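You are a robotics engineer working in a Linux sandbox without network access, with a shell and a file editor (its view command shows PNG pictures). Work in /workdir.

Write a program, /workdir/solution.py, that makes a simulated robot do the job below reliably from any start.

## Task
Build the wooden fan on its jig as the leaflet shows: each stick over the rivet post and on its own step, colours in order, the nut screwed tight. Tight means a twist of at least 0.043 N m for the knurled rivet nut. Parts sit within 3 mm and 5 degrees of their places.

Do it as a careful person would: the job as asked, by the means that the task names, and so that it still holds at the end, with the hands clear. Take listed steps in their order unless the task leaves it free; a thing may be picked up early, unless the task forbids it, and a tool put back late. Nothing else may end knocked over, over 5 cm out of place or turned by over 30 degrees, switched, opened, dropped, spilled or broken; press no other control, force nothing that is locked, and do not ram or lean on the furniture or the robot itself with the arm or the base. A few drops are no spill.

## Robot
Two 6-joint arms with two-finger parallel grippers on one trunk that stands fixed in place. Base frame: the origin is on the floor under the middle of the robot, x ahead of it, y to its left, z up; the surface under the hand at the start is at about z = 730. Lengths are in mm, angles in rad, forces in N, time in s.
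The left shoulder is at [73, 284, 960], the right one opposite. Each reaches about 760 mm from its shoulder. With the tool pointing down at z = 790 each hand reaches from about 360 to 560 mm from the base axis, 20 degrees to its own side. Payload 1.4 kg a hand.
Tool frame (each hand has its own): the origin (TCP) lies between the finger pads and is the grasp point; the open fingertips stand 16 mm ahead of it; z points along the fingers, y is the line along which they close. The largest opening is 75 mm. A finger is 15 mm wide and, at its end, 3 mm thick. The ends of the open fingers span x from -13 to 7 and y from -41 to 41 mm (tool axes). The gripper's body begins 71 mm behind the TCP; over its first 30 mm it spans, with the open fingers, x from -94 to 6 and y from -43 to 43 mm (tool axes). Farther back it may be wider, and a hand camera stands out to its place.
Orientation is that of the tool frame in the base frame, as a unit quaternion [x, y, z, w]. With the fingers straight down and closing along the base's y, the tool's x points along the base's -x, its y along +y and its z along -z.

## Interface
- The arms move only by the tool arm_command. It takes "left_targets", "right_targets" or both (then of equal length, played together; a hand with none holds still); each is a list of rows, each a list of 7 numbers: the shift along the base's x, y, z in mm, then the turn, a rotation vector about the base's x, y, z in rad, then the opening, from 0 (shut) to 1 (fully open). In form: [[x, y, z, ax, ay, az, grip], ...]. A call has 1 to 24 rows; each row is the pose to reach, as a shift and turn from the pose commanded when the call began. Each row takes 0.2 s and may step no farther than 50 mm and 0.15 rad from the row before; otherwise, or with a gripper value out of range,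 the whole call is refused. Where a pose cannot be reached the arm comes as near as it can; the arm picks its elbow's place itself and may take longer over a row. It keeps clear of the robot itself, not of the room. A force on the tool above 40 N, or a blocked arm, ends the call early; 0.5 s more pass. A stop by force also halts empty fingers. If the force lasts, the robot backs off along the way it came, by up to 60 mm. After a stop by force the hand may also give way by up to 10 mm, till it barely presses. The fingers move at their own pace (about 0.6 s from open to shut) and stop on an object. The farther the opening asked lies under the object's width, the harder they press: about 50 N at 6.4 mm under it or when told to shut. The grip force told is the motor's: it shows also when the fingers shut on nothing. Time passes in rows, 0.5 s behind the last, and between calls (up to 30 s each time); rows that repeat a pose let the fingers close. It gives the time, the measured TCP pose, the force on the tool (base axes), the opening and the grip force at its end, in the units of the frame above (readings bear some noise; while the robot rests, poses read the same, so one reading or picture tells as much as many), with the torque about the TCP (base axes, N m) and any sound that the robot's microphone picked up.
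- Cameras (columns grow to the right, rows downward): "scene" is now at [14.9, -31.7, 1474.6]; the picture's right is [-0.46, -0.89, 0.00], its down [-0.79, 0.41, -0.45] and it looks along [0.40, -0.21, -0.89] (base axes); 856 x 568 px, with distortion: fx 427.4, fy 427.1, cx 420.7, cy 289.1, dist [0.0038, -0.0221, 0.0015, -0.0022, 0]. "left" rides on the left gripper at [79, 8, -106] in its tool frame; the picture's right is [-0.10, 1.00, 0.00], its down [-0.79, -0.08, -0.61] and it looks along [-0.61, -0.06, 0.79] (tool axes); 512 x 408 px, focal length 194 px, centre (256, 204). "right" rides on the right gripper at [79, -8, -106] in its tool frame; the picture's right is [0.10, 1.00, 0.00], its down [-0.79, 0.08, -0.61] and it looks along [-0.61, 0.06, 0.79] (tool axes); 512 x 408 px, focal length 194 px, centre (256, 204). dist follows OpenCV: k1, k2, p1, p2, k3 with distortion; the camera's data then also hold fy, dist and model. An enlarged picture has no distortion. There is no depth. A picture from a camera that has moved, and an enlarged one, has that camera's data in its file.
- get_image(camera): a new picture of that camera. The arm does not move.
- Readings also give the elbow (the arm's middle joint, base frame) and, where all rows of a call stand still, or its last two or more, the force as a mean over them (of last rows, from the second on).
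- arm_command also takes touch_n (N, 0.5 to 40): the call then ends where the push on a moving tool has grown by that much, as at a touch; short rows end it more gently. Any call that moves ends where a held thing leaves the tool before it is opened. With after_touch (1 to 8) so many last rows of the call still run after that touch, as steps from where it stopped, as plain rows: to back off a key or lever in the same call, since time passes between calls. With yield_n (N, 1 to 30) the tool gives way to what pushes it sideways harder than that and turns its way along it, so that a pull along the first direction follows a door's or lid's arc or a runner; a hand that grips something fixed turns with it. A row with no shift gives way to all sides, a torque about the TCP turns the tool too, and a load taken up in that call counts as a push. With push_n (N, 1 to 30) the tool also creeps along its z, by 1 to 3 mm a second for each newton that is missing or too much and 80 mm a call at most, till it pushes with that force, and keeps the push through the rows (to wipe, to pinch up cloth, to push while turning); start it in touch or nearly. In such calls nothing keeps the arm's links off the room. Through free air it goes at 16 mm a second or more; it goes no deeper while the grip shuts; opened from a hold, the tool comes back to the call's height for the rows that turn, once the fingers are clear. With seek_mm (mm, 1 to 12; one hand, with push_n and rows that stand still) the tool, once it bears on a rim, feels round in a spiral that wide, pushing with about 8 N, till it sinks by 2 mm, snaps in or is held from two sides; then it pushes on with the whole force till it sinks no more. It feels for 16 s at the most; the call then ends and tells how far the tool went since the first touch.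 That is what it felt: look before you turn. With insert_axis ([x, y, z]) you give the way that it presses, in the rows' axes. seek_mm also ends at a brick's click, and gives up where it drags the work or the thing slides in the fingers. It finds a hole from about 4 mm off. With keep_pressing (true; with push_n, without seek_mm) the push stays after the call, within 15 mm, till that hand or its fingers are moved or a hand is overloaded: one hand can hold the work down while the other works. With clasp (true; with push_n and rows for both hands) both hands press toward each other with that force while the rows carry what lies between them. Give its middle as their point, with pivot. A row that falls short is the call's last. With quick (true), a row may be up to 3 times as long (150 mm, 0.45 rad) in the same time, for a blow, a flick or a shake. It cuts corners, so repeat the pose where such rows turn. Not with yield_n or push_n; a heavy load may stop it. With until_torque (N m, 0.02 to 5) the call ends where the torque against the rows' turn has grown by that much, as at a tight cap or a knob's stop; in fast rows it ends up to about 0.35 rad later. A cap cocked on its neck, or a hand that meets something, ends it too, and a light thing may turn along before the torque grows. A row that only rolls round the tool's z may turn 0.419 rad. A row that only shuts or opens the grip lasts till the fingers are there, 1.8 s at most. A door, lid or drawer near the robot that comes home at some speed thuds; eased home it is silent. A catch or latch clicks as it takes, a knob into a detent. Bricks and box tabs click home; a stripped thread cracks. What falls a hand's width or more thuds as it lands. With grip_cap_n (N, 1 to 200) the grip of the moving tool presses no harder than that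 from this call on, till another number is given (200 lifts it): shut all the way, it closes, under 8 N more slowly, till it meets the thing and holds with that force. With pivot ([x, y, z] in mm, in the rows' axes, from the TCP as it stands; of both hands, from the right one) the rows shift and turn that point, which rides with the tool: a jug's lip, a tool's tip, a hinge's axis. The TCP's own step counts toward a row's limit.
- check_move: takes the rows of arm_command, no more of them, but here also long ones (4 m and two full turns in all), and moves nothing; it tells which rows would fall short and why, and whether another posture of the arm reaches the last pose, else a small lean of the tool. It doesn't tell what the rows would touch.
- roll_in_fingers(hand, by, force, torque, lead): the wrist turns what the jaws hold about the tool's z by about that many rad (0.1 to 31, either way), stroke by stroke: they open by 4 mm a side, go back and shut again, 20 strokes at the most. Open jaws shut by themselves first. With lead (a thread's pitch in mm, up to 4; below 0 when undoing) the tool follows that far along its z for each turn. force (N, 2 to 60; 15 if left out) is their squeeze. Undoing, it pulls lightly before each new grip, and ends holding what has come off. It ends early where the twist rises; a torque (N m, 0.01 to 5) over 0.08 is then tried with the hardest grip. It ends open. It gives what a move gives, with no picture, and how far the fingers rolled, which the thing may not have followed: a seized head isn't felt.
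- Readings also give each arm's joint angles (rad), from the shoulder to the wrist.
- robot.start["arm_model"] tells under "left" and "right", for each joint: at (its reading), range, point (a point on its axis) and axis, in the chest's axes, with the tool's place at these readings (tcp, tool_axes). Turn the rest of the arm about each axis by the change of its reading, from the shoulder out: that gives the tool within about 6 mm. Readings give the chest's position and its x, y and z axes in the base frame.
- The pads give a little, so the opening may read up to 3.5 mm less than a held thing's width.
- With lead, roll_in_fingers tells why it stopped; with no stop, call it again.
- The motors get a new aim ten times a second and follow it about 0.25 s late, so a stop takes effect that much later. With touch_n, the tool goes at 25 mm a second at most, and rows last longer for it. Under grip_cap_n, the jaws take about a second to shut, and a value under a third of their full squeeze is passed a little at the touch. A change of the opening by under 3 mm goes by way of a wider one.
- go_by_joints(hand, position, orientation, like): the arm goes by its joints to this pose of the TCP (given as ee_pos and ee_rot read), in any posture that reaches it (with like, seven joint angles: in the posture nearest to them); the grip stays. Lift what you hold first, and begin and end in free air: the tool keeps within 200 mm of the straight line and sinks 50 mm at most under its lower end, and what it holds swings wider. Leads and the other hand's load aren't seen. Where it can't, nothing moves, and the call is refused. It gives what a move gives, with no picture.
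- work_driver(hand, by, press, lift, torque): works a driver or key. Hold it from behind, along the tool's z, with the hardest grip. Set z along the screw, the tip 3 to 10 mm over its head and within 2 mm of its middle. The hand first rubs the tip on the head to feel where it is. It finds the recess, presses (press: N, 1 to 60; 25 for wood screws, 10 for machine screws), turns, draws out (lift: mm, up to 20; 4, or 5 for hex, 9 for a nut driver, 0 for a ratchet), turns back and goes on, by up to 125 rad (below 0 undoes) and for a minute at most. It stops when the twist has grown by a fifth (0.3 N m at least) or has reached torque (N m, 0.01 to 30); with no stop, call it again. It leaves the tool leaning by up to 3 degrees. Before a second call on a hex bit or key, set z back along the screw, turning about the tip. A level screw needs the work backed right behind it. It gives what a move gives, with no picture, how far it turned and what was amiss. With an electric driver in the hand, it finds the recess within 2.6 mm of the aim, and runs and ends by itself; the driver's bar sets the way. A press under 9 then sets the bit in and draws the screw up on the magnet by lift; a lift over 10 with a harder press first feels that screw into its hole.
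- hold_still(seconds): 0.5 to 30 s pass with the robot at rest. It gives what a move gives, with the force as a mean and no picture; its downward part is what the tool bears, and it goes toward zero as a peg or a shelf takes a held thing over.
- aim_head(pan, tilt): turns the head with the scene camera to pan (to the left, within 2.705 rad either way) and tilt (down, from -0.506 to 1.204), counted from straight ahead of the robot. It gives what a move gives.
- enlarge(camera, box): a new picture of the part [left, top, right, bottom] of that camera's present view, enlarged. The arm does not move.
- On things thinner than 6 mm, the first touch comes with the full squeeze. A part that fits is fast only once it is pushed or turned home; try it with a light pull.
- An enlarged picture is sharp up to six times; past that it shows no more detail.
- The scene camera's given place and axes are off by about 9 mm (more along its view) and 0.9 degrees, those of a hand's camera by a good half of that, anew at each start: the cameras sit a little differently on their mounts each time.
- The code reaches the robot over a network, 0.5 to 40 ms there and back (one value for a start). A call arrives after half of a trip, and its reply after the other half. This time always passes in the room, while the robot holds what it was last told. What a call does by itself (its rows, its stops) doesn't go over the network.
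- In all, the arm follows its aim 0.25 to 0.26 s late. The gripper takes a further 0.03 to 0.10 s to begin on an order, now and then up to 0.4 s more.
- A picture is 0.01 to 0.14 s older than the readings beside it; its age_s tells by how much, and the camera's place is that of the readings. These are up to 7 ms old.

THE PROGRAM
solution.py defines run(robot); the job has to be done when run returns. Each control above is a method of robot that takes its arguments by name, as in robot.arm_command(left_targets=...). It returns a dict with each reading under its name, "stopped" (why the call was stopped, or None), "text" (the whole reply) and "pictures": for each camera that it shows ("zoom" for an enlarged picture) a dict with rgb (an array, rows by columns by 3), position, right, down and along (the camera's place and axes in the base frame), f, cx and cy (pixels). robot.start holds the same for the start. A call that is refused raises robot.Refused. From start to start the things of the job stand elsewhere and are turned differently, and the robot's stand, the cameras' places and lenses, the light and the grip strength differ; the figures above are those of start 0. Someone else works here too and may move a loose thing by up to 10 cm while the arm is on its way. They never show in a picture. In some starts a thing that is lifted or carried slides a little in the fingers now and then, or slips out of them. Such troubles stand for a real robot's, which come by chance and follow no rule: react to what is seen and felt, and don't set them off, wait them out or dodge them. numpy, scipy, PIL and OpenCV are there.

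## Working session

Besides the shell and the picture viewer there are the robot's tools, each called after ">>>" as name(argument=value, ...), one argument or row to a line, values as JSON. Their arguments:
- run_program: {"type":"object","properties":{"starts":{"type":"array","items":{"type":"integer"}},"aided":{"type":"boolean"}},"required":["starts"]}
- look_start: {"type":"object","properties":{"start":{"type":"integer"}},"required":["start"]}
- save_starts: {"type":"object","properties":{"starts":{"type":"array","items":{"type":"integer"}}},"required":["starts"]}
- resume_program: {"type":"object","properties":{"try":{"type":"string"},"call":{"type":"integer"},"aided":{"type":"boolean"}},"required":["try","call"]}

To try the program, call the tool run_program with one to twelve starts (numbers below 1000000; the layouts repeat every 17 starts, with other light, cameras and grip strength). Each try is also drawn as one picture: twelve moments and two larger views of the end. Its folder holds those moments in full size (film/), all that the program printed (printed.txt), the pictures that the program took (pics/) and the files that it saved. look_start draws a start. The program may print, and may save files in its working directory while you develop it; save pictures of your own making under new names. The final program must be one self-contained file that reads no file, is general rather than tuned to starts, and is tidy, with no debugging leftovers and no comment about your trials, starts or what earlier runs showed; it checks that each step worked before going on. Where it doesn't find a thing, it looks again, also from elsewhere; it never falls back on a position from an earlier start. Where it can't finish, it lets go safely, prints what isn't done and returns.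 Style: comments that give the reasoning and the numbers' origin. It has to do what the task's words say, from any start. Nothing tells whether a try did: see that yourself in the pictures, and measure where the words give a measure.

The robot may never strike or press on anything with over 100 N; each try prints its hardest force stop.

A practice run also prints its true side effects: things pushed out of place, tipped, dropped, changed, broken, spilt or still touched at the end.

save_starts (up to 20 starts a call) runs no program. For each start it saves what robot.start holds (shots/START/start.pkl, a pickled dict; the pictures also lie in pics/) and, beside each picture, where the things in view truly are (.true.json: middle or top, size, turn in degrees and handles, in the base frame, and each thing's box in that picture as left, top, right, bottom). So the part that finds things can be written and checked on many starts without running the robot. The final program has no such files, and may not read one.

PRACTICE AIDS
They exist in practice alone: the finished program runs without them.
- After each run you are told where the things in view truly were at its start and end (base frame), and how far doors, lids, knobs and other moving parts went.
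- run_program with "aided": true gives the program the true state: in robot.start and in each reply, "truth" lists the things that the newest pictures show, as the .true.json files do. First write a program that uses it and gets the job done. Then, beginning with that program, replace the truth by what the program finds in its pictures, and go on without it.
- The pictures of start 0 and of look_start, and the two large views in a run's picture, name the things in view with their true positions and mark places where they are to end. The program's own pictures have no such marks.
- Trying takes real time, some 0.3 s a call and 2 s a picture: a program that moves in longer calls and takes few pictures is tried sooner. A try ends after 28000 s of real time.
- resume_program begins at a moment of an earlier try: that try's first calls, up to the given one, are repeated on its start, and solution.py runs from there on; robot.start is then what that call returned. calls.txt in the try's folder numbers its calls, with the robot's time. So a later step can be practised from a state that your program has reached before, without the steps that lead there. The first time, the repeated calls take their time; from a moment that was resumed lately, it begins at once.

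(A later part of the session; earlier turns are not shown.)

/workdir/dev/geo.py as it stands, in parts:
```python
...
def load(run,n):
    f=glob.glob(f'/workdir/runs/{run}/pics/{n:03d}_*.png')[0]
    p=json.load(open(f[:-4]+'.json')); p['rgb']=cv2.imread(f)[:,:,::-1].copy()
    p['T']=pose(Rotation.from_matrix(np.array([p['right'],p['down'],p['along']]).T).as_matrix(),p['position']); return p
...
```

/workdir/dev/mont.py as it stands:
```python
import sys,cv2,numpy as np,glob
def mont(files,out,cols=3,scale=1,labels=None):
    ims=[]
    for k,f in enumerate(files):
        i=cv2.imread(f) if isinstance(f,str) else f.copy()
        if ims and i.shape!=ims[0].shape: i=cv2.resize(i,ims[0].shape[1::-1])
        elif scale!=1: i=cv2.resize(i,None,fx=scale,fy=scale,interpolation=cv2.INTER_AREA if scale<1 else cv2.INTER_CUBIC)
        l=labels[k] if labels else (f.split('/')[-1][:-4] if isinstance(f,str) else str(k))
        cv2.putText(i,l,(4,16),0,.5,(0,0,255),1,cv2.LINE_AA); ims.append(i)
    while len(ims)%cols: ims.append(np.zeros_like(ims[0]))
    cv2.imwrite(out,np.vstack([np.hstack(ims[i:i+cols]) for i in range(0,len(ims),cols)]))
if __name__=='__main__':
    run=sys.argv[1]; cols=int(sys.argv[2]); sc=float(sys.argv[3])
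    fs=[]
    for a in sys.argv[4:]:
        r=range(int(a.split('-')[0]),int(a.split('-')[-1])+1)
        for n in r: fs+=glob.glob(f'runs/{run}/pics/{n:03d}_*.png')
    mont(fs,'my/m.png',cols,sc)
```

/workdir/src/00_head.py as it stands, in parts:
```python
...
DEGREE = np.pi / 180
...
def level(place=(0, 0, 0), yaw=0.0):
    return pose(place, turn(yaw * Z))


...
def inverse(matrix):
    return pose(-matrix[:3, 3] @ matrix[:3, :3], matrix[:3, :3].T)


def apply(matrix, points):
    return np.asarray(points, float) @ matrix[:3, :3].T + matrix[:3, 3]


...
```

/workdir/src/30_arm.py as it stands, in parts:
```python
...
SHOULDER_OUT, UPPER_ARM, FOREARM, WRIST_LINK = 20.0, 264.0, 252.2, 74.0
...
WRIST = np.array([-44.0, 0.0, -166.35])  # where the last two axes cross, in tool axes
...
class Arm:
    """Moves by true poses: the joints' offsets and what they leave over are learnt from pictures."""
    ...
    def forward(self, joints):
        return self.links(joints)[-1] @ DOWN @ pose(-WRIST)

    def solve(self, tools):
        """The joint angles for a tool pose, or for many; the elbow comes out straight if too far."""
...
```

```bash
cd /workdir && cat > my/q.py <<'E'
import sys; sys.path.insert(0,'/workdir/dev')
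from v import *
st=pickle.load(open('/workdir/shots/0/start.pkl','rb'))
class R: start=st
arms={s:Arm(R,s) for s in('left','right')}
for run in sys.argv[1:]:
  for side,real,q,_,seen,ql in pickle.load(open(f'/workdir/runs/{run}/data.pkl','rb')):
    A=arms[side]; true=level([417,-25,742])@inverse(seen); read=A.forward(q)
    def j4(T):
        q=A.solve(T); w=apply(T,WRIST)-A.base; t=q[1]+q[2]+q[3]
        return np.array([np.hypot(*w[:2])+WRIST_LINK*np.sin(t),w[2]+WRIST_LINK*np.cos(t),t/DEGREE,q[0]/DEGREE,q[4]/DEGREE,q[5]/DEGREE])
    print(side[0],f'{ql:.2f} {real[3]-.24:.2f} {q[2]:.2f} {q[5]:.1f}',j4(read)[:2].round(),(j4(true)-j4(read)).round(1))
E
python3 my/q.py 018_start7; python3 my/q.py 018_start24 | awk 'NR%3==1'
```

```text
l 0.49 1.76 1.76 0.9 [335.  96.] [ 3.7  1.3  0.9  0.3 -0.6 -0.8]
l 0.42 1.53 1.54 0.9 [377. 103.] [ 3.8  0.1  0.3  0.7 -0.9 -0.8]
l 0.68 1.31 1.31 0.9 [416. 106.] [ 4.1  2.6  2.2  1.9 -0.5 -0.7]
l 0.93 1.04 1.04 0.9 [456. 105.] [ 7.  -0.9  2.4  1.1  0.8  0.7]
l 0.92 0.77 0.77 0.9 [487. 107.] [ 6.8 -1.4  2.4  1.1  0.6  0.7]
l 0.92 0.59 0.59 0.9 [502. 109.] [ 6.2 -1.5  2.4  1.1  0.7  0.8]
l 0.91 0.43 0.43 0.9 [512. 109.] [ 6.6 -1.6  2.6  1.   0.7  0.8]
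l 0.45 0.28 0.27 0.9 [520. 108.] [-4.8  0.9  1.3  2.1 -1.  -0.8]
l 0.89 0.20 0.19 0.9 [529.  67.] [ 2.3 -2.3  2.1  1.   0.8  0.8]
l 0.15 0.39 0.39 0.9 [519.  88.] [ 2.6 -1.4  1.8  0.5  1.   1.6]
l 0.91 0.71 0.71 0.9 [496.  91.] [7.8 2.8 1.5 1.1 0.7 0.7]
l 0.90 1.26 1.26 0.9 [425.  97.] [ 6.5 -1.6  2.7  1.2  0.8  0.5]
l 1.00 1.29 1.29 0.0 [422.  92.] [ 6.2 -1.7  2.3  1.   0.5  0.9]
l 0.94 1.30 1.30 -0.9 [421.  91.] [ 6.4 -2.1  2.4  1.2  0.2  0.7]
l 0.96 1.12 1.12 0.9 [425. 165.] [ 7.2 -2.4  2.4  1.1  0.7  0.5]
l 0.94 0.89 0.89 0.9 [425. 230.] [ 7.6 -2.2  2.6  1.   0.7  0.8]
l 0.92 1.29 1.29 0.5 [357. 237.] [ 6.3 -1.7  2.4  1.3  0.6  0.6]
l 0.95 0.76 0.76 1.8 [488. 105.] [ 7.7 -1.5  2.9  1.   0.7  0.7]
l 0.94 1.28 1.28 1.8 [423.  93.] [ 7.7 -2.   3.1  1.1  0.8  0.6]
r 0.43 1.76 1.76 -0.9 [335.  98.] [ 0.2 -7.2 -1.7 -2.6  0.6  3.8]
r 0.29 1.53 1.53 -0.9 [378. 105.] [ 3.5  2.3  0.6 -0.7  0.5 -0.8]
r 0.92 1.30 1.30 -0.9 [417. 106.] [ 8.1 -7.2  0.7 -0.5 -0.8  0.4]
r 0.90 1.03 1.03 -0.9 [456. 106.] [ 8.6 -7.2  0.9 -0.5 -0.7  0.4]
r 0.91 0.77 0.77 -0.9 [486. 107.] [ 8.6 -7.4  1.  -0.5 -0.7  0.3]
r 0.91 0.59 0.59 -0.9 [502. 108.] [ 8.2 -7.8  1.  -0.3 -0.7  0.3]
r 0.89 0.43 0.43 -0.9 [513. 108.] [ 7.9 -8.   0.9 -0.5 -0.7  0.4]
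r 0.89 0.25 0.25 -0.9 [521. 106.] [ 7.5 -8.4  1.1 -0.4 -0.7  0.2]
r 0.88 0.21 0.21 -0.9 [528.  74.] [ 5.9 -8.   0.6 -0.4 -0.7  0.2]
r 0.91 0.40 0.41 -0.9 [517.  93.] [ 7.7 -7.7  0.7 -0.3 -0.8  0.2]
r 0.89 0.73 0.73 -0.9 [494.  90.] [ 7.6 -9.7  1.3 -0.3 -0.8  0.2]
r 0.96 1.28 1.28 -0.9 [422.  99.] [ 8.  -8.3  1.2 -0.5 -0.6  0.5]
r 0.97 1.28 1.28 -0.0 [422.  98.] [ 6.6 -7.8  0.8 -0.1 -0.4 -0.1]
r 0.92 1.28 1.29 0.9 [421.  98.] [ 5.1 -7.8  1.2  0.4 -0.3 -0.6]
r 0.92 1.12 1.12 -0.9 [425. 167.] [ 8.4 -8.4  0.9 -0.4 -0.8  0.6]
r 0.93 0.90 0.91 -0.9 [423. 230.] [ 9.1 -8.7  0.9 -0.3 -0.7  0.3]
r 0.94 1.30 1.29 -0.5 [357. 237.] [ 7.7 -7.6  1.  -0.4 -0.6 -0.2]
r 0.88 0.76 0.77 -1.8 [487. 107.] [ 5.3 -8.1  1.3 -0.8 -0.9  0.8]
r 0.89 1.28 1.28 -1.8 [423.  97.] [ 5.1 -8.3  1.4 -1.  -1.   0.7]
l 0.33 1.77 1.77 0.9 [333.  95.] [ 0.7 -1.5 -0.   3.  -0.8 -4.5]
l 0.95 1.04 1.04 0.9 [455. 107.] [ 8.3 -0.9  2.5  1.1  0.1  0.6]
l 0.90 0.46 0.45 0.9 [511. 108.] [ 8.5 -1.7  2.9  1.1  0.1  0.8]
l 0.88 0.41 0.41 0.9 [518.  86.] [11.3 -1.4  2.6  1.1  0.2  0.7]
l 1.00 1.29 1.30 0.0 [421.  92.] [ 9.2 -2.6  3.1  1.   0.6  2. ]
l 0.95 0.91 0.91 0.9 [422. 230.] [10.9 -4.4  2.7  1.1  0.3  0.8]
l 0.93 1.27 1.27 1.8 [425.  94.] [ 7.3 -2.2  3.9  1.4 -0.1  0.4]
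r 0.96 1.30 1.30 -0.9 [417. 105.] [ 4.4 -0.9  1.4 -0.2 -0.6  0.4]
r 0.94 0.58 0.59 -0.9 [502. 107.] [ 5.5 -0.9  1.2 -0.2 -0.6  0.3]
r 0.94 0.19 0.18 -0.9 [529.  74.] [ 3.8  0.1  0.8 -0.2 -0.6  0.4]
r 0.98 1.28 1.28 -0.9 [422.  95.] [ 8.  -1.6  2.5 -0.3 -0.6  0.6]
r 0.97 1.13 1.13 -0.9 [424. 165.] [ 6.1 -2.1  1.4 -0.3 -0.7  1. ]
r 0.93 0.78 0.78 -1.8 [486. 105.] [ 5.  -1.1  1.6 -0.4 -0.3  1.5]
```

```bash
cd /workdir && ls && wc -l src/* dev/*
```

```text
__pycache__
dev
my
pics
runs
shots
solution.py
src
start0
    68 src/00_head.py
   128 src/10_shapes.py
   160 src/20_vision.py
   177 src/30_arm.py
    48 src/35_kinds.py
    88 src/40_world.py
    91 src/50_plan.py
   178 src/60_hands.py
    78 src/70_job.py
    86 dev/base0.py
     3 dev/build.sh
    40 dev/cal.py
    30 dev/e1.py
    25 dev/e2.py
    23 dev/e3.py
    11 dev/e4.py
     4 dev/ed.py
    31 dev/f1.py
    11 dev/f2.py
    46 dev/fing.py
    27 dev/g1.py
    25 dev/g2.py
    36 dev/g3.py
    12 dev/g4.py
    48 dev/g5.py
    32 dev/g6.py
    28 dev/g7.py
    67 dev/geo.py
    18 dev/mont.py
    21 dev/plot.py
    35 dev/reach.py
     6 dev/seed.py
    32 dev/v.py
    77 dev/wrap.py
    33 dev/x0.py
    44 dev/x1.py
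    26 dev/x2.py
    12 dev/x3.py
    15 dev/x4.py
    15 dev/x5.py
  1935 total
```

```bash
cd /workdir && cat src/00_head.py src/10_shapes.py src/20_vision.py
```

```text
"""Builds the wooden fan on its jig: post, washer, twelve sticks, washer, nut."""
import cv2
import numpy as np
from scipy.spatial.transform import Rotation

# ------------------------------------------------------------------------------------------
# Poses: 4 x 4 matrices, in mm and rad. A "step" is a shift followed by a rotation vector.
# ------------------------------------------------------------------------------------------

X, Y, Z = np.eye(3)
DEGREE = np.pi / 180


def turn(vector):
    return cv2.Rodrigues(np.asarray(vector, float))[0]


def pose(place=(0, 0, 0), rotation=np.eye(3)):
    matrix = np.eye(4)
    matrix[:3, :3], matrix[:3, 3] = rotation, place
    return matrix


def level(place=(0, 0, 0), yaw=0.0):
    return pose(place, turn(yaw * Z))


def raised(start, height):
    return pose(height * Z) @ start


def inverse(matrix):
    return pose(-matrix[:3, 3] @ matrix[:3, :3], matrix[:3, :3].T)


def apply(matrix, points):
    return np.asarray(points, float) @ matrix[:3, :3].T + matrix[:3, 3]


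def yaw_of(matrix):
    return np.arctan2(matrix[1, 0], matrix[0, 0])


def stepped(start, step):
    return pose(start[:3, 3] + step[:3], turn(step[3:]) @ start[:3, :3])


def step_between(start, end):
    rotation = Rotation.from_matrix(end[:3, :3] @ start[:3, :3].T)
    return np.r_[end[:3, 3] - start[:3, 3], rotation.as_rotvec()]


def length(vectors):
    return np.linalg.norm(vectors, axis=-1)


def unit(vectors):
    return vectors / np.maximum(length(vectors), 1e-9)[..., None]


def doubt(across, upward, tilt, yaw):
    """Covariance of a step, from standard deviations in mm and degrees."""
    return np.diag(np.r_[across, across, upward, np.array([tilt, tilt, yaw]) * DEGREE] ** 2)


class Trouble(Exception):
    """A step did not work out; the text says what was seen or felt."""


# ------------------------------------------------------------------------------------------
# Shapes. The sizes were measured in enlarged pictures of the hand cameras.
# ------------------------------------------------------------------------------------------

def ring(radius, z, x=0.0, y=0.0, corners=24):
    angles = np.arange(corners) * 2 * np.pi / corners
    return np.c_[x + radius * np.cos(angles), y + radius * np.sin(angles), np.full(corners, z)]


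def rectangle(x0, x1, half_width, z):
    return np.array([[x0, -half_width, z], [x1, -half_width, z],
                     [x1, half_width, z], [x0, half_width, z]], float)


def slab(top, thickness):
    return np.vstack([top, top - thickness * Z])


def spun(profile, x=0.0, y=0.0, corners=24):
    """The corners of a round body, from (radius, z) pairs."""
    return np.vstack([ring(radius, z, x, y, corners) for radius, z in profile])


def along(outline, spacing):
    """Evenly spaced rows of (point, direction) along a closed outline."""
    sides = np.roll(outline, -1, axis=0) - outline
    lengths = length(sides)
    ends = np.cumsum(lengths)
    count = max(4, int(ends[-1] / spacing))
    at = (np.arange(count) + 0.5) * ends[-1] / count
    side = np.searchsorted(ends, at)
    share = 1 - (ends[side] - at) / lengths[side]
    return np.c_[outline[side] + share[:, None] * sides[side], unit(sides[side])]


def contour(corners, eye):
    """The corners of a convex body that form its outline as seen from the eye."""
    rays = corners - eye
    ahead = unit(rays.mean(axis=0))
    across = np.linalg.svd(ahead[None])[2][1:]
    flat = rays @ across.T / (rays @ ahead)[:, None]
    return corners[cv2.convexHull(flat.astype(np.float32), returnPoints=False)[:, 0]]


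class Shape:
    """What a thing looks like: sharp edges, and convex bodies whose outline depends on the view.

    bulk lists the convex bodies that hide what lies behind the thing.
    """

    def __init__(self, lines=(), bodies=(), bulk=(), spacing=1.0):
        self.lines, self.bodies, self.spacing = list(lines), list(bodies), spacing
        self.bulk = list(bulk) or self.bodies

    def edges(self, eye):
        outlines = [along(contour(body, eye), self.spacing) for body in self.bodies]
        return np.vstack(self.lines + outlines)


# The jig: origin in the middle of the socket, on the plate's top; x along the fan's middle.
TABLE = 730.0
PLATE = TABLE + 12
STEP_ANGLES = (5.5 - np.arange(12)) * 12.5 * DEGREE
STEP_HEIGHTS = np.r_[3.9, 7.5 + 2.2 * np.arange(11)]
PLATE_TOP = rectangle(-27.15, 182.7, 165, 0)
SOCKET_DEPTH = 8.0


RACK = slab(rectangle(-20, 181, 70, -10), 10)  # the piece of a rack's board under and beside a stick


def jig_shape():
    lines = [along(PLATE_TOP, 5), along(rectangle(-8.23, 8.23, 8.23, 0), 1.5)]
    for angle, height in zip(STEP_ANGLES, STEP_HEIGHTS):
        lines.append(along(apply(level(yaw=angle), rectangle(129, 146.8, 9.57, height)), 4.6))
    return Shape(lines, bulk=[slab(PLATE_TOP, PLATE - TABLE)])


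# A stick: origin in the middle of its hole, on its top face; x toward the tip.
STICK_SIDE = np.array([(-9, 2.9), (-5.9, 7), (0, 8), (8.5, 6.95), (35, 5.55), (155, 11.1),
                       (164.7, 8.4), (169.6, 2.9)])
DIAMOND_PITCH = 12.6
DIAMONDS = 76.1 + DIAMOND_PITCH * np.arange(7)
HOLE = 3.25


def stick_shape(thickness):
    side = np.c_[STICK_SIDE, np.zeros(len(STICK_SIDE))]
    outline = np.vstack([side * [1, -1, 1], side[::-1]])
    lines = [along(outline, 2), along(ring(HOLE, 0), 0.8)]
    for x, half_width in zip(DIAMONDS, np.linspace(2.9, 5.9, 7)):
        lines.append(along(np.array([[x - 4.7, 0, 0], [x, -half_width, 0],
                                     [x + 4.7, 0, 0], [x, half_width, 0]]), 2.5))
    return Shape(lines, bulk=[slab(outline, thickness)])


# The post: origin under its square foot. Washer and nut: origin in the middle of the top face.
POST_HEIGHT, WASHER_HEIGHT, NUT_HEIGHT = 52.4, 3.8, 14.0
FOOT = slab(rectangle(-7.7, 7.7, 7.7, SOCKET_DEPTH), SOCKET_DEPTH)
SHAFT = spun([(2.78, SOCKET_DEPTH), (2.78, POST_HEIGHT - 2.6), (1.65, POST_HEIGHT)])
POST = Shape(bodies=[FOOT, SHAFT], spacing=0.8)
WASHER = Shape([along(ring(3.4, 0), 0.8)], [spun([(8.12, -0.4), (8.12, -3.0)])], spacing=0.8)
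NUT = Shape(bodies=[spun([(9, -2), (9, -NUT_HEIGHT)])], spacing=0.8)

# The gripper, in tool axes. A finger's flat end lies 16 mm ahead of the TCP; from there its
# back slopes away and it grows thicker.
TIP, TIP_BACK, TIP_FRONT = 16.0, -5.8, 6.3
PALM = np.array([[x, y, z] for x in (-94, 7) for y in (-62, 62) for z in (-62, -100)], float)


def fingers(width, z, inner, outer):
    """Both fingers from their ends back to z, where they span inner to outer beyond the opening."""
    return [np.array([[x, side * (width / 2 + y), at]
                      for at, faces in ((TIP, (0, 2.8)), (z, (inner, outer)))
                      for x in (TIP_FRONT, TIP_BACK - 0.9 * (TIP - at)) for y in faces])
            for side in (-1, 1)]


def gripper_bulk(width):
    return fingers(width, -14, 0.6, 8.3) + fingers(width, -62, 3, 27) + [PALM]


def end_of(bodies, z, eye):
    """The outline of bodies beyond this z, as seen from the eye."""
    edges = Shape(bodies=bodies, spacing=0.6).edges(eye)
    return Shape([edges[edges[:, 2] > z]])


# ------------------------------------------------------------------------------------------
# Seeing: a shape's edges are drawn into a picture and moved until they lie on real edges.
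# ------------------------------------------------------------------------------------------

class Picture:
    def __init__(self, data):
        self.rgb = data["rgb"].astype(np.float32)
        self.focal = data["f"]
        self.centre = np.array([data["cx"], data["cy"]]) - 0.5  # given from the pixel's corner
        # The root evens out the grain between dark and bright parts.
        self.tone = cv2.GaussianBlur(np.sqrt(self.rgb), (0, 0), 0.8)


def sample(image, pixels):
    flat = pixels.reshape(len(pixels), -1, 2).astype(np.float32)
    values = cv2.remap(image, flat, None, cv2.INTER_LINEAR, borderMode=cv2.BORDER_REPLICATE)
    return values.reshape(pixels.shape[:-1] + image.shape[2:])


class View:
    """A picture, the camera's pose, and the parts of it that no known body hides."""

    def __init__(self, picture, camera, bodies=(), margin=1.5):
        self.picture, self.camera, self.eye = picture, camera, camera[:3, 3]
        self.free = np.zeros(picture.rgb.shape[:2], np.uint8)
        self.free[3:-3, 3:-3] = 1
        for body in bodies:
            outline = cv2.convexHull(np.clip(self.project(body), -9000, 9000).astype(np.int32))
            rim = 2 * margin * self.scale(body).min() + 2
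            cv2.fillConvexPoly(self.free, outline, 0)
            cv2.polylines(self.free, [outline], True, 0, int(min(rim, 100)))

    def scale(self, points):
        """Pixels for a millimetre at these points."""
        return self.picture.focal / np.maximum((points - self.eye) @ self.camera[:3, 2], 10)

    def project(self, points):
        across = (points - self.eye) @ self.camera[:3, :2]
        return across * self.scale(points)[..., None] + self.picture.centre

    def cell(self, pixels):
        """The row and column of each pixel; what lies outside falls on the hidden border."""
        rows, columns = self.free.shape
        return (np.clip(pixels[..., 1] + 0.5, 0, rows - 1).astype(int),
                np.clip(pixels[..., 0] + 0.5, 0, columns - 1).astype(int))

    def sees(self, points):
        return self.free[self.cell(self.project(points))] > 0

    def colour(self, points):
        return sample(self.picture.rgb, self.project(points))

    def on_plane(self, pixels, z):
        """Where the rays through these pixels meet a level plane."""
        across = (np.asarray(pixels) - self.picture.centre) / self.picture.focal
        rays = across @ self.camera[:3, :2].T + self.camera[:3, 2]
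        return self.eye + rays * ((z - self.eye[2]) / np.minimum(rays[..., 2:], -1e-3))

    def draw(self, shape, place):
        """A shape's edge points, their pixels, and the edges' normals in the picture."""
        edges = shape.edges(apply(inverse(place), self.eye))
        points = apply(place, edges[:, :3])
        pixels = self.project(points)
        ahead = unit(self.project(points + 0.1 * edges[:, 3:] @ place[:3, :3].T) - pixels)
        return points, pixels, ahead[:, ::-1] * [1, -1]


def match_edges(view, shape, place, reach):
    """Looks across each drawn edge, up to reach mm, for the strongest near change of colour.

    Gives for each visible edge point: how far off the change lies (mm), whether it is a clear
    one, the size of a pixel there (mm), and how a step of the shape moves the edge toward it.
    """
    points, pixels, normals = view.draw(shape, place)
    seen = view.free[view.cell(pixels)] > 0
    if not seen.any():
        return np.zeros((0, 9))
    points, pixels, normals = points[seen], pixels[seen], normals[seen]
    scale = view.scale(points)
    stride = np.maximum(reach * scale, 3.0) / 10
    offsets = stride[:, None] * np.arange(-11, 12)
    across = pixels[:, None] + offsets[..., None] * normals[:, None]
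    half = np.maximum(stride, 1.0)[:, None, None] * normals[:, None]
    sideways = half[..., ::-1] * [1, -1]
    change = length(sum(sample(view.picture.tone, across + k * sideways + half)
                        - sample(view.picture.tone, across + k * sideways - half)
                        for k in (-1, 0, 1))) / 3
    before, middle, after = change[:, :-2], change[:, 1:-1], change[:, 2:]
    peaks = np.minimum(middle, 2.5) * (middle >= before) * (middle >= after)
    peaks *= view.free[view.cell(across[:, 1:-1])]
    best = np.argmax(peaks * np.exp(-0.5 * (np.arange(-10, 11) / 8) ** 2), axis=1)
    row = np.arange(len(best))
    before, middle, after = before[row, best], middle[row, best], after[row, best]
    fine = np.clip(0.5 * (before - after) / np.minimum(before - 2 * middle + after, -1e-6), -1, 1)
    off = (best - 10 + fine) * stride / scale
    slant = ((pixels - view.picture.centre) * normals).sum(axis=1) / view.picture.focal
    push = np.c_[normals, -slant] @ view.camera[:3, :3].T
    return np.c_[off, peaks[row, best] > 0.3, 1 / scale, push, np.cross(points - place[:3, 3], push)]


class Fit:
    """The step that lays a shape on its edges, weighed against the doubt in its pose.

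    quality is the share of its visible edge points that then lie on a real edge, and
    doubt is what doubt remains.
    """

    def __init__(self, views, shape, place, prior, reach, step=np.zeros(6)):
        stiffness = np.linalg.inv(prior)
        for span in [*np.geomspace(reach, 0.5, 5), 0.5]:
            rows = np.vstack([match_edges(view, shape, stepped(place, step), span) for view in views])
            off, clear, pixel, moves = rows[:, 0], rows[:, 1], rows[:, 2], rows[:, 3:]
            noise = np.maximum(0.15 + 0.4 * pixel, span / 4)
            # Neighbouring points share their errors, so all together count as 60 at most.
            trust = clear * min(1.0, 60 / max(len(rows), 1)) / noise ** 2
            for _ in range(4):
                weighed = moves.T * (trust / (1 + (off / noise) ** 2))
                certainty = weighed @ moves + stiffness
                change = np.linalg.solve(certainty, weighed @ off - stiffness @ step)
                step, off = step + change, off - moves @ change
        self.step, self.pose, self.doubt = step, stepped(place, step), np.linalg.inv(certainty)
        self.count = len(rows)
        self.quality = np.sum(clear * (np.abs(off) < 0.2 + 0.7 * pixel)) / max(len(rows), 20)


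def scan(view, shape, place, radius, yaws=(0.0,), keep=3):
    """Slides and turns a shape over its plane; gives the steps to where it lies best on edges."""
    grid = max(0.7, radius / 18)
    line = np.arange(-radius, radius + grid / 2, grid)
    shifts = np.array([[x, y, 0] for x in line for y in line], np.float32)
    blur = max(1.0, 0.5 * grid * view.scale(place[:3, 3]))
    soft = cv2.GaussianBlur(view.picture.tone, (0, 0), blur)
    down, right = (blur * slope for slope in np.gradient(soft, axis=(0, 1)))
    tensor = np.dstack([(a * b).sum(axis=2) * view.free
                        for a, b in ((right, right), (right, down), (down, down))])
    steps, scores = [], []
    for yaw in yaws:
        points, _, normals = view.draw(shape, stepped(place, np.r_[0, 0, 0, 0, 0, yaw]))
        some = slice(None, None, len(points) // 150 + 1)
        (u, v), points = normals[some].T, points[some]
        found = tensor[view.cell(view.project(points + shifts[:, None]))]
        crosswise = np.abs((found * np.c_[u * u, 2 * u * v, v * v]).sum(axis=2))
        lengthwise = np.abs(found[..., 0] + found[..., 2] - crosswise)
        # Change along an edge speaks against it; the cap keeps one glaring edge from winning.
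        scores.append(np.clip(np.sqrt(crosswise) - np.sqrt(lengthwise), -0.2, 0.6).mean(axis=1))
        steps.append(np.c_[shifts, np.zeros((len(shifts), 2)), np.full(len(shifts), yaw)])
    steps, scores, best = np.vstack(steps), np.concatenate(scores), []
    for _ in range(keep):
        best.append(steps[np.argmax(scores)])
        scores[length(steps[:, :2] - best[-1][:2]) < 3 * grid] = -1
    return best, grid


def best_fit(views, shape, place, prior, radius, yaws=(0.0,)):
    """The best of the fits that start from the likeliest places within radius."""
    steps, grid = scan(views[0], shape, place, radius, yaws)
    fits = [Fit(views, shape, place, prior, max(1.5, 2 * grid), step) for step in steps]
    return max(fits, key=lambda fit: fit.quality)
```

```bash
cd /workdir && cat src/30_arm.py src/35_kinds.py src/40_world.py
```

```text
# ------------------------------------------------------------------------------------------
# An arm. Its links are those of robot.start["arm_model"].
# ------------------------------------------------------------------------------------------

SHOULDER_OUT, UPPER_ARM, FOREARM, WRIST_LINK = 20.0, 264.0, 252.2, 74.0
DOWN = pose(rotation=np.diag([-1.0, 1.0, -1.0]))
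WRIST = np.array([-44.0, 0.0, -166.35])  # where the last two axes cross, in tool axes
# Swing, shoulder, elbow (0 is straight), wrist pitch, wrist roll, spin: offset and axis of each.
CHAIN = [(0 * Z, Z), (SHOULDER_OUT * X, Y), (UPPER_ARM * Z, Y), (FOREARM * Z, Y),
         (-WRIST_LINK * Z, X), (0 * Z, Z)]
LOWEST = np.array([-2.5, -1.5, 0.12, -4.4, -1.5, -2.04])
HIGHEST = np.array([2.5, 2.0, 2.8, -1.38, 1.5, 2.04])
FRICTION = np.array([5.5, 16.0, 9.5, 7.5, 8.5, 8.0]) * 1e-3  # how far a moving joint trails
OPENING = 75.0


def hand(place, yaw=0.0, pitch=0.0, roll=0.0):
    """A tool pose, fingers down. Yaw is where the camera faces; pitch leans the fingers that way."""
    return pose(place, turn(yaw * Z) @ turn(-pitch * Y) @ turn(roll * X)) @ DOWN


class Arm:
    """Moves by true poses: the joints' offsets and what they leave over are learnt from pictures."""

    def __init__(self, robot, side):
        self.robot, self.side = robot, side
        self.sign = 1 if side == "left" else -1
        self.base = np.array([60.0, 300.0 * self.sign, 960.0])
        self.offsets, self.leftover = np.zeros(6), np.zeros(6)
        self.landings = np.zeros((0, 3, 6))  # of each: the joints, their ways, their added trail
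        self.opening, self.held, self.other = OPENING, None, None
        self.rest = hand(self.base + [200, 0, 30])
        self.read(robot.start)
        self.sent, self.seen_at = self.forward(self.joints), self.joints
        data = robot.start["pictures"][side]
        axes = Rotation.from_matrix(np.array([data["right"], data["down"], data["along"]]).T)
        self.mount = inverse(self.sent) @ pose(data["position"], axes.as_matrix())
        self.lens = Picture(data)

    def links(self, joints):
        frames = [pose(self.base)]
        for (offset, axis), angle in zip(CHAIN, joints):
            frames.append(frames[-1] @ pose(offset, turn(angle * axis)))
        return frames[1:]

    def forward(self, joints):
        return self.links(joints)[-1] @ DOWN @ pose(-WRIST)

    def solve(self, tools):
        """The joint angles for a tool pose, or for many; the elbow comes out straight if too far."""
        x, y, z = np.moveaxis(tools[..., :3, :3] @ WRIST + tools[..., :3, 3] - self.base, -1, 0)
        swing = np.arctan2(y, x)
        east, north, upward = np.moveaxis((tools @ DOWN)[..., :3, :3], (-2, -1), (0, 1))
        outward = np.cos(swing) * east + np.sin(swing) * north
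        sideways = np.cos(swing) * north - np.sin(swing) * east
        tilt = np.arctan2(outward[2], upward[2])
        out = np.hypot(x, y) - SHOULDER_OUT + WRIST_LINK * np.sin(tilt)
        up = z + WRIST_LINK * np.cos(tilt)
        cosine = (out ** 2 + up ** 2 - UPPER_ARM ** 2 - FOREARM ** 2) / (2 * UPPER_ARM * FOREARM)
        elbow = np.arccos(np.clip(cosine, -1, 1))
        shoulder = np.arctan2(out, up) - np.arctan2(FOREARM * np.sin(elbow),
                                                    UPPER_ARM + FOREARM * np.cos(elbow))
        return np.stack([swing, shoulder, elbow, tilt - shoulder - elbow,
                         -np.arcsin(np.clip(sideways[2], -1, 1)),
                         np.arctan2(sideways[0], sideways[1])], axis=-1)

    def joints_for(self, tool):
        """What the joints read when the tool truly has this pose."""
        return self.solve(stepped(tool @ pose(WRIST), -self.leftover) @ pose(-WRIST)) - self.offsets

    @property
    def place(self):
        """The true pose of the tool."""
        wrist = self.forward(self.joints + self.offsets) @ pose(WRIST)
        return stepped(wrist, self.leftover) @ pose(-WRIST)

    def leverage(self, point):
        """The step that a point riding on the tool takes for a change of offsets and leftover."""
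        frames = self.links(self.joints + self.offsets)
        hinges = [(frame[:3, :3] @ axis, frame[:3, 3]) for frame, (_, axis) in zip(frames, CHAIN)]
        hinges += [(axis, frames[-1][:3, 3]) for axis in (X, Y, Z)]
        turns = np.array([np.r_[np.cross(axis, point - at), axis] for axis, at in hinges]).T
        return np.c_[turns[:, :6], np.eye(6, 3), turns[:, 6:]]

    def read(self, reply):
        rotation = Rotation.from_quat(reply[self.side + "_ee_rot"]).as_matrix()
        self.joints = self.solve(pose(reply[self.side + "_ee_pos"], rotation))
        self.width = reply[self.side + "_grip_width"]

    def play(self, path, **options):
        """Runs through a list of joint angles, with more rows between those that lie far apart."""
        poses, last = [], self.solve(self.sent)
        for joints in np.clip(path, LOWEST, HIGHEST):
            gap = step_between(self.forward(last), self.forward(joints))
            rows = int(max(length(gap[:3]) / 40, length(gap[3:]) / 0.125)) + 1
            poses += [self.forward(last + (joints - last) * k / rows) for k in range(1, rows + 1)]
            last = joints
        for first in range(0, len(poses), 24):
            part = poses[first:first + 24]
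            rows = [[*step_between(self.sent, row).tolist(), self.opening / OPENING] for row in part]
            reply = self.robot.arm_command(**{self.side + "_targets": rows}, **options)
            self.read(reply)
            self.sent = part[-1]
            if reply["stopped"] or "out of reach" in reply["text"]:
                self.sent = self.forward(self.joints)
                raise Trouble(f"the {self.side} arm fell short: {reply['stopped'] or 'out of reach'}")

    def lead(self, joints, ways):
        """How far the command has to lead joints that move these ways, as met in like postures."""
        postures, went, added = self.landings.transpose(1, 0, 2)
        weights = np.exp(-(length(postures - joints)[:, None] / 0.5) ** 2) * np.where(went == ways, 1, 0.1)
        return ways * FRICTION + np.sum(weights * added, axis=0) / (weights.sum(axis=0) + 0.5)

    def line(self, start, end, stride):
        step = step_between(start, end)
        rows = int(length(step[:3]) / stride) + 1
        return np.array([self.joints_for(stepped(start, step * k / rows)) for k in range(rows + 1)])

    def move(self, tool, stride=15.0):
        """Goes straight to a pose near by, to within a few millimetres."""
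        path = self.line(self.place, tool, stride)
        sure = np.clip(np.abs(path[-1] - path[0]) / FRICTION, 0, 1)
        self.play(path[1:] + sure * self.lead(path[-1], np.sign(path[-1] - path[0])))

    def travel(self, tool, height):
        """Goes up to a height, across, and down to a pose."""
        start = self.place
        over = [raised(end, max(0.0, height - end[2, 3])) for end in (start, tool)]
        first, last = map(self.joints_for, over)
        gap = step_between(*over)
        rows = int(max(length(gap[:3]) / 35, np.abs(last - first).max() / 0.11,
                       length(gap[3:]) / 0.11)) + 1
        path = list(self.line(start, over[0], 20)[1:])
        for share in np.arange(1, rows + 1) / rows:
            between = self.forward(first + share * (last - first))
            between[2, 3] = (1 - share) * self.forward(first)[2, 3] + share * self.forward(last)[2, 3]
            path.append(self.solve(between))
        path += list(self.line(over[1], tool, 20)[1:])
        self.play(path + [path[-1] + self.lead(path[-1], np.sign(last - first))])

    def settle(self, tool, rise=20.0):
        """Comes down on a pose to within a millimetre.

        Friction and play leave a joint anywhere within a band. So each joint is first drawn
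        back, and then all move steadily one way, led by just what they trail.
        """
        path = self.line(raised(tool, rise), tool, 2.5)
        self.ways = np.where(path[-1] < path[0], -1, 1)
        self.ways[[0, 4, 5]] = 1  # these hardly turn on the way down
        lead, back = self.lead(path[-1], self.ways), path[0] - 3.2 * self.ways * FRICTION
        lift = self.line(self.place, raised(self.place, max(0.0, rise + tool[2, 3] - self.place[2, 3])), 15)
        self.play([*lift[1:], back, back, *(path + lead), path[-1] + lead])
        added = np.clip(path[-1] + lead - self.joints - self.ways * FRICTION, -0.015, 0.015)
        self.landings = np.vstack([self.landings, [[self.joints, self.ways, added]]])

    def sink(self, tool, stride=2.5):
        """Goes on down from where settle has left the joints."""
        path = self.line(self.place, tool, stride)
        self.play(np.vstack([path[1:], path[-1]]) + self.lead(path[-1], self.ways))

    def set_fingers(self, opening, **options):
        self.opening = float(opening)
        self.play([self.solve(self.sent)] * 2, **options)

    def photograph(self, points, margin=6.0):
        """An enlarged picture that holds these points with a margin in mm, as far as it can."""
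        whole = View(self.lens, self.place @ self.mount)
        pixels, rim = whole.project(points), margin * whole.scale(points)[:, None]
        size = np.array(whole.free.shape[::-1])
        low = np.clip((pixels - rim).min(axis=0), 0, size)
        high = np.clip((pixels + rim).max(axis=0), 0, size)
        half = size / 2 * max(((high - low) / size).max(), 1 / 6)  # sharp up to six times
        middle = np.clip((low + high) / 2, half, size - half)
        box = [int(round(edge)) for edge in (*(middle - half), *(middle + half))]
        return Picture(self.robot.enlarge(camera=self.side, box=box)["pictures"]["zoom"])



# ------------------------------------------------------------------------------------------
# The kinds of parts, and how each is held.
# ------------------------------------------------------------------------------------------

class Kind:
    """A kind of part; lengths are in its own axes.

    bottom: the z of its underside. at, middle: the x and z where the pads bear. width: how wide
    it is there. ends: how low the fingertips go. folds: in how many turns about z it fits its place.
    """

    def __init__(self, shape, bottom, width=0.0, at=0.0, middle=0.0, ends=0.0, folds=1):
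        self.shape, self.bottom, self.width, self.folds = shape, bottom, width, folds
        self.at, self.middle, self.ends = at, middle, ends
        self.corners = np.vstack(shape.bulk)
        if folds == 1:
            # Leaning the hand buys reach. Turned round, it sees the hole only between its fingers.
            ways = [(yaw / 25, yaw, pitch, roll) for yaw in (0, 180) for pitch in range(-8, 25, 8)
                    for roll in range(-15, 16, 5)]
        else:
            ways = [(0, yaw, pitch, 0) for yaw in range(0, 360, 15) for pitch in range(-16, 25, 8)]
        extra, _, pitches, self.rolls = np.array(ways).T
        self.costs = extra + (pitches / 11) ** 2 + (self.rolls / 7) ** 2
        self.grips = np.array([self.grip(*angles) for angles in np.array(ways)[:, 1:] * DEGREE])

    def grip(self, yaw, pitch, roll):
        """The tool's pose in the part's axes."""
        end_width, slope = TIP_FRONT - TIP_BACK, np.tan(max(pitch, 1e-3))
        # A leaning finger meets the part only near the front corner of its end.
        depth = self.middle - self.ends
        behind = (min(depth / slope, end_width) - depth * slope) / 2
        corner = [-behind, 0, self.ends + end_width * np.sin(max(-pitch, 0))]
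        return (level(self.at * X, yaw) @ pose(self.middle * Z, turn(roll * X)) @ pose(-self.middle * Z)
                @ hand(corner, 0, pitch) @ pose([-TIP_FRONT, 0, -TIP]))


def stick_kind(thickness):
    # Held at its narrow waist, the fingers stay clear of the rack's rail and near the hole.
    return Kind(stick_shape(thickness), -thickness, 11.0, 35.0, -thickness / 2, -thickness - 2.5)


JIG_KIND = Kind(jig_shape(), TABLE - PLATE)
STICK_KIND, GUARD_KIND = stick_kind(2.2), stick_kind(3.6)
POST_KIND = Kind(POST, 0.0, 5.8, 0.0, POST_HEIGHT - 10, POST_HEIGHT - 17, folds=4)
WASHER_KIND = Kind(WASHER, -WASHER_HEIGHT, 16.0, 0.0, -1.9, -WASHER_HEIGHT - 1, folds=24)
NUT_KIND = Kind(NUT, -NUT_HEIGHT, 18.0, 0.0, -6.0, 3 - NUT_HEIGHT, folds=24)

# ------------------------------------------------------------------------------------------
# What is known of the arms' errors and of the things' poses: one Kalman filter over them all.
# ------------------------------------------------------------------------------------------

OFFSET_DOUBT = np.diag((np.array([1.0, 1.0, 1.5, 3.0, 3.0, 4.0]) * DEGREE) ** 2)
LEFTOVER_DOUBT = doubt(2.0, 2.0, 0.6, 0.6)  # sag, which changes with the posture
PLAY_DOUBT = doubt(0.4, 0.4, 0.15, 0.15)  # play, which changes with any move
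GOOD = 0.6  # the share of edge points on real edges that counts as seeing a thing


class Thing:
    """pose is in the axes of what carries the thing (an arm or the jig), else in the base frame."""

    def __init__(self, name, kind):
        self.name, self.kind, self.shape = name, kind, kind.shape
        self.pose, self.carrier = None, None

    @property
    def place(self):
        return self.carrier.place @ self.pose if self.carrier else self.pose

    @property
    def bulk(self):
        return [apply(self.place, body) for body in self.shape.bulk]


class World:
    def __init__(self, arms):
        self.arms, self.things = arms, []
        self.doubt = np.diag(np.r_[np.diag(OFFSET_DOUBT), np.diag(LEFTOVER_DOUBT)].tolist() * len(arms))

    def slot(self, owner):
        """Where an arm's offsets and leftover, or a thing's pose, stand in the state."""
        if owner in self.arms:
            return 12 * self.arms.index(owner) + np.arange(12)
        return 12 * len(self.arms) + 6 * self.things.index(owner) + np.arange(6)

    def put(self, thing, place, spread):
        """Sets a thing's pose anew, forgetting what was known of it."""
        if thing not in self.things:
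            self.things.append(thing)
            self.doubt = np.pad(self.doubt, (0, 6))
        thing.pose, thing.carrier, slot = place, None, self.slot(thing)
        self.doubt[slot], self.doubt[:, slot] = 0, 0
        self.doubt[np.ix_(slot, slot)] = spread

    def loosen(self, thing, spread):
        self.doubt[np.ix_(self.slot(thing), self.slot(thing))] += spread

    def fade(self, arm):
        """The leftover holds for one posture: the farther the arm has gone, the less of it stays."""
        moved = length(arm.joints - arm.seen_at)
        keep, slot = np.exp(-moved), self.slot(arm)[6:]
        self.doubt[slot] *= keep
        self.doubt[:, slot] *= keep
        self.doubt[np.ix_(slot, slot)] += (1 - keep ** 2) * LEFTOVER_DOUBT + (moved > 0.002) * PLAY_DOUBT
        arm.leftover, arm.seen_at = keep * arm.leftover, arm.joints

    def effect(self, arm, thing):
        """How errors of the state displace a thing as this arm's camera sees it."""
        effect = np.zeros((6, len(self.doubt)))
        effect[:, self.slot(thing)] = np.eye(6)
        effect[:, self.slot(arm)] = -arm.leverage(thing.pose[:3, 3])
        return effect

    def expect(self, arm, thing):
        self.fade(arm)
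        effect = self.effect(arm, thing)
        return effect @ self.doubt @ effect.T

    def learn(self, arm, thing, fit):
        prior = self.expect(arm, thing)
        gain = self.doubt @ self.effect(arm, thing).T @ np.linalg.inv(prior)
        seen = inverse(arm.place) @ fit.pose
        change = gain @ fit.step
        self.doubt -= gain @ (prior - fit.doubt) @ gain.T
        self.doubt = (self.doubt + self.doubt.T) / 2
        for each in self.arms:
            each.offsets = each.offsets + change[self.slot(each)[:6]]
            each.leftover = each.leftover + change[self.slot(each)[6:]]
        for each in self.things:
            if not each.carrier:
                each.pose = stepped(each.pose, change[self.slot(each)])
        # The update is linear; the leftover takes up the rest, so that the hand lies
        # toward the thing exactly as it was seen.
        arm.leftover += step_between(arm.place @ pose(WRIST), thing.pose @ inverse(seen) @ pose(WRIST))
```

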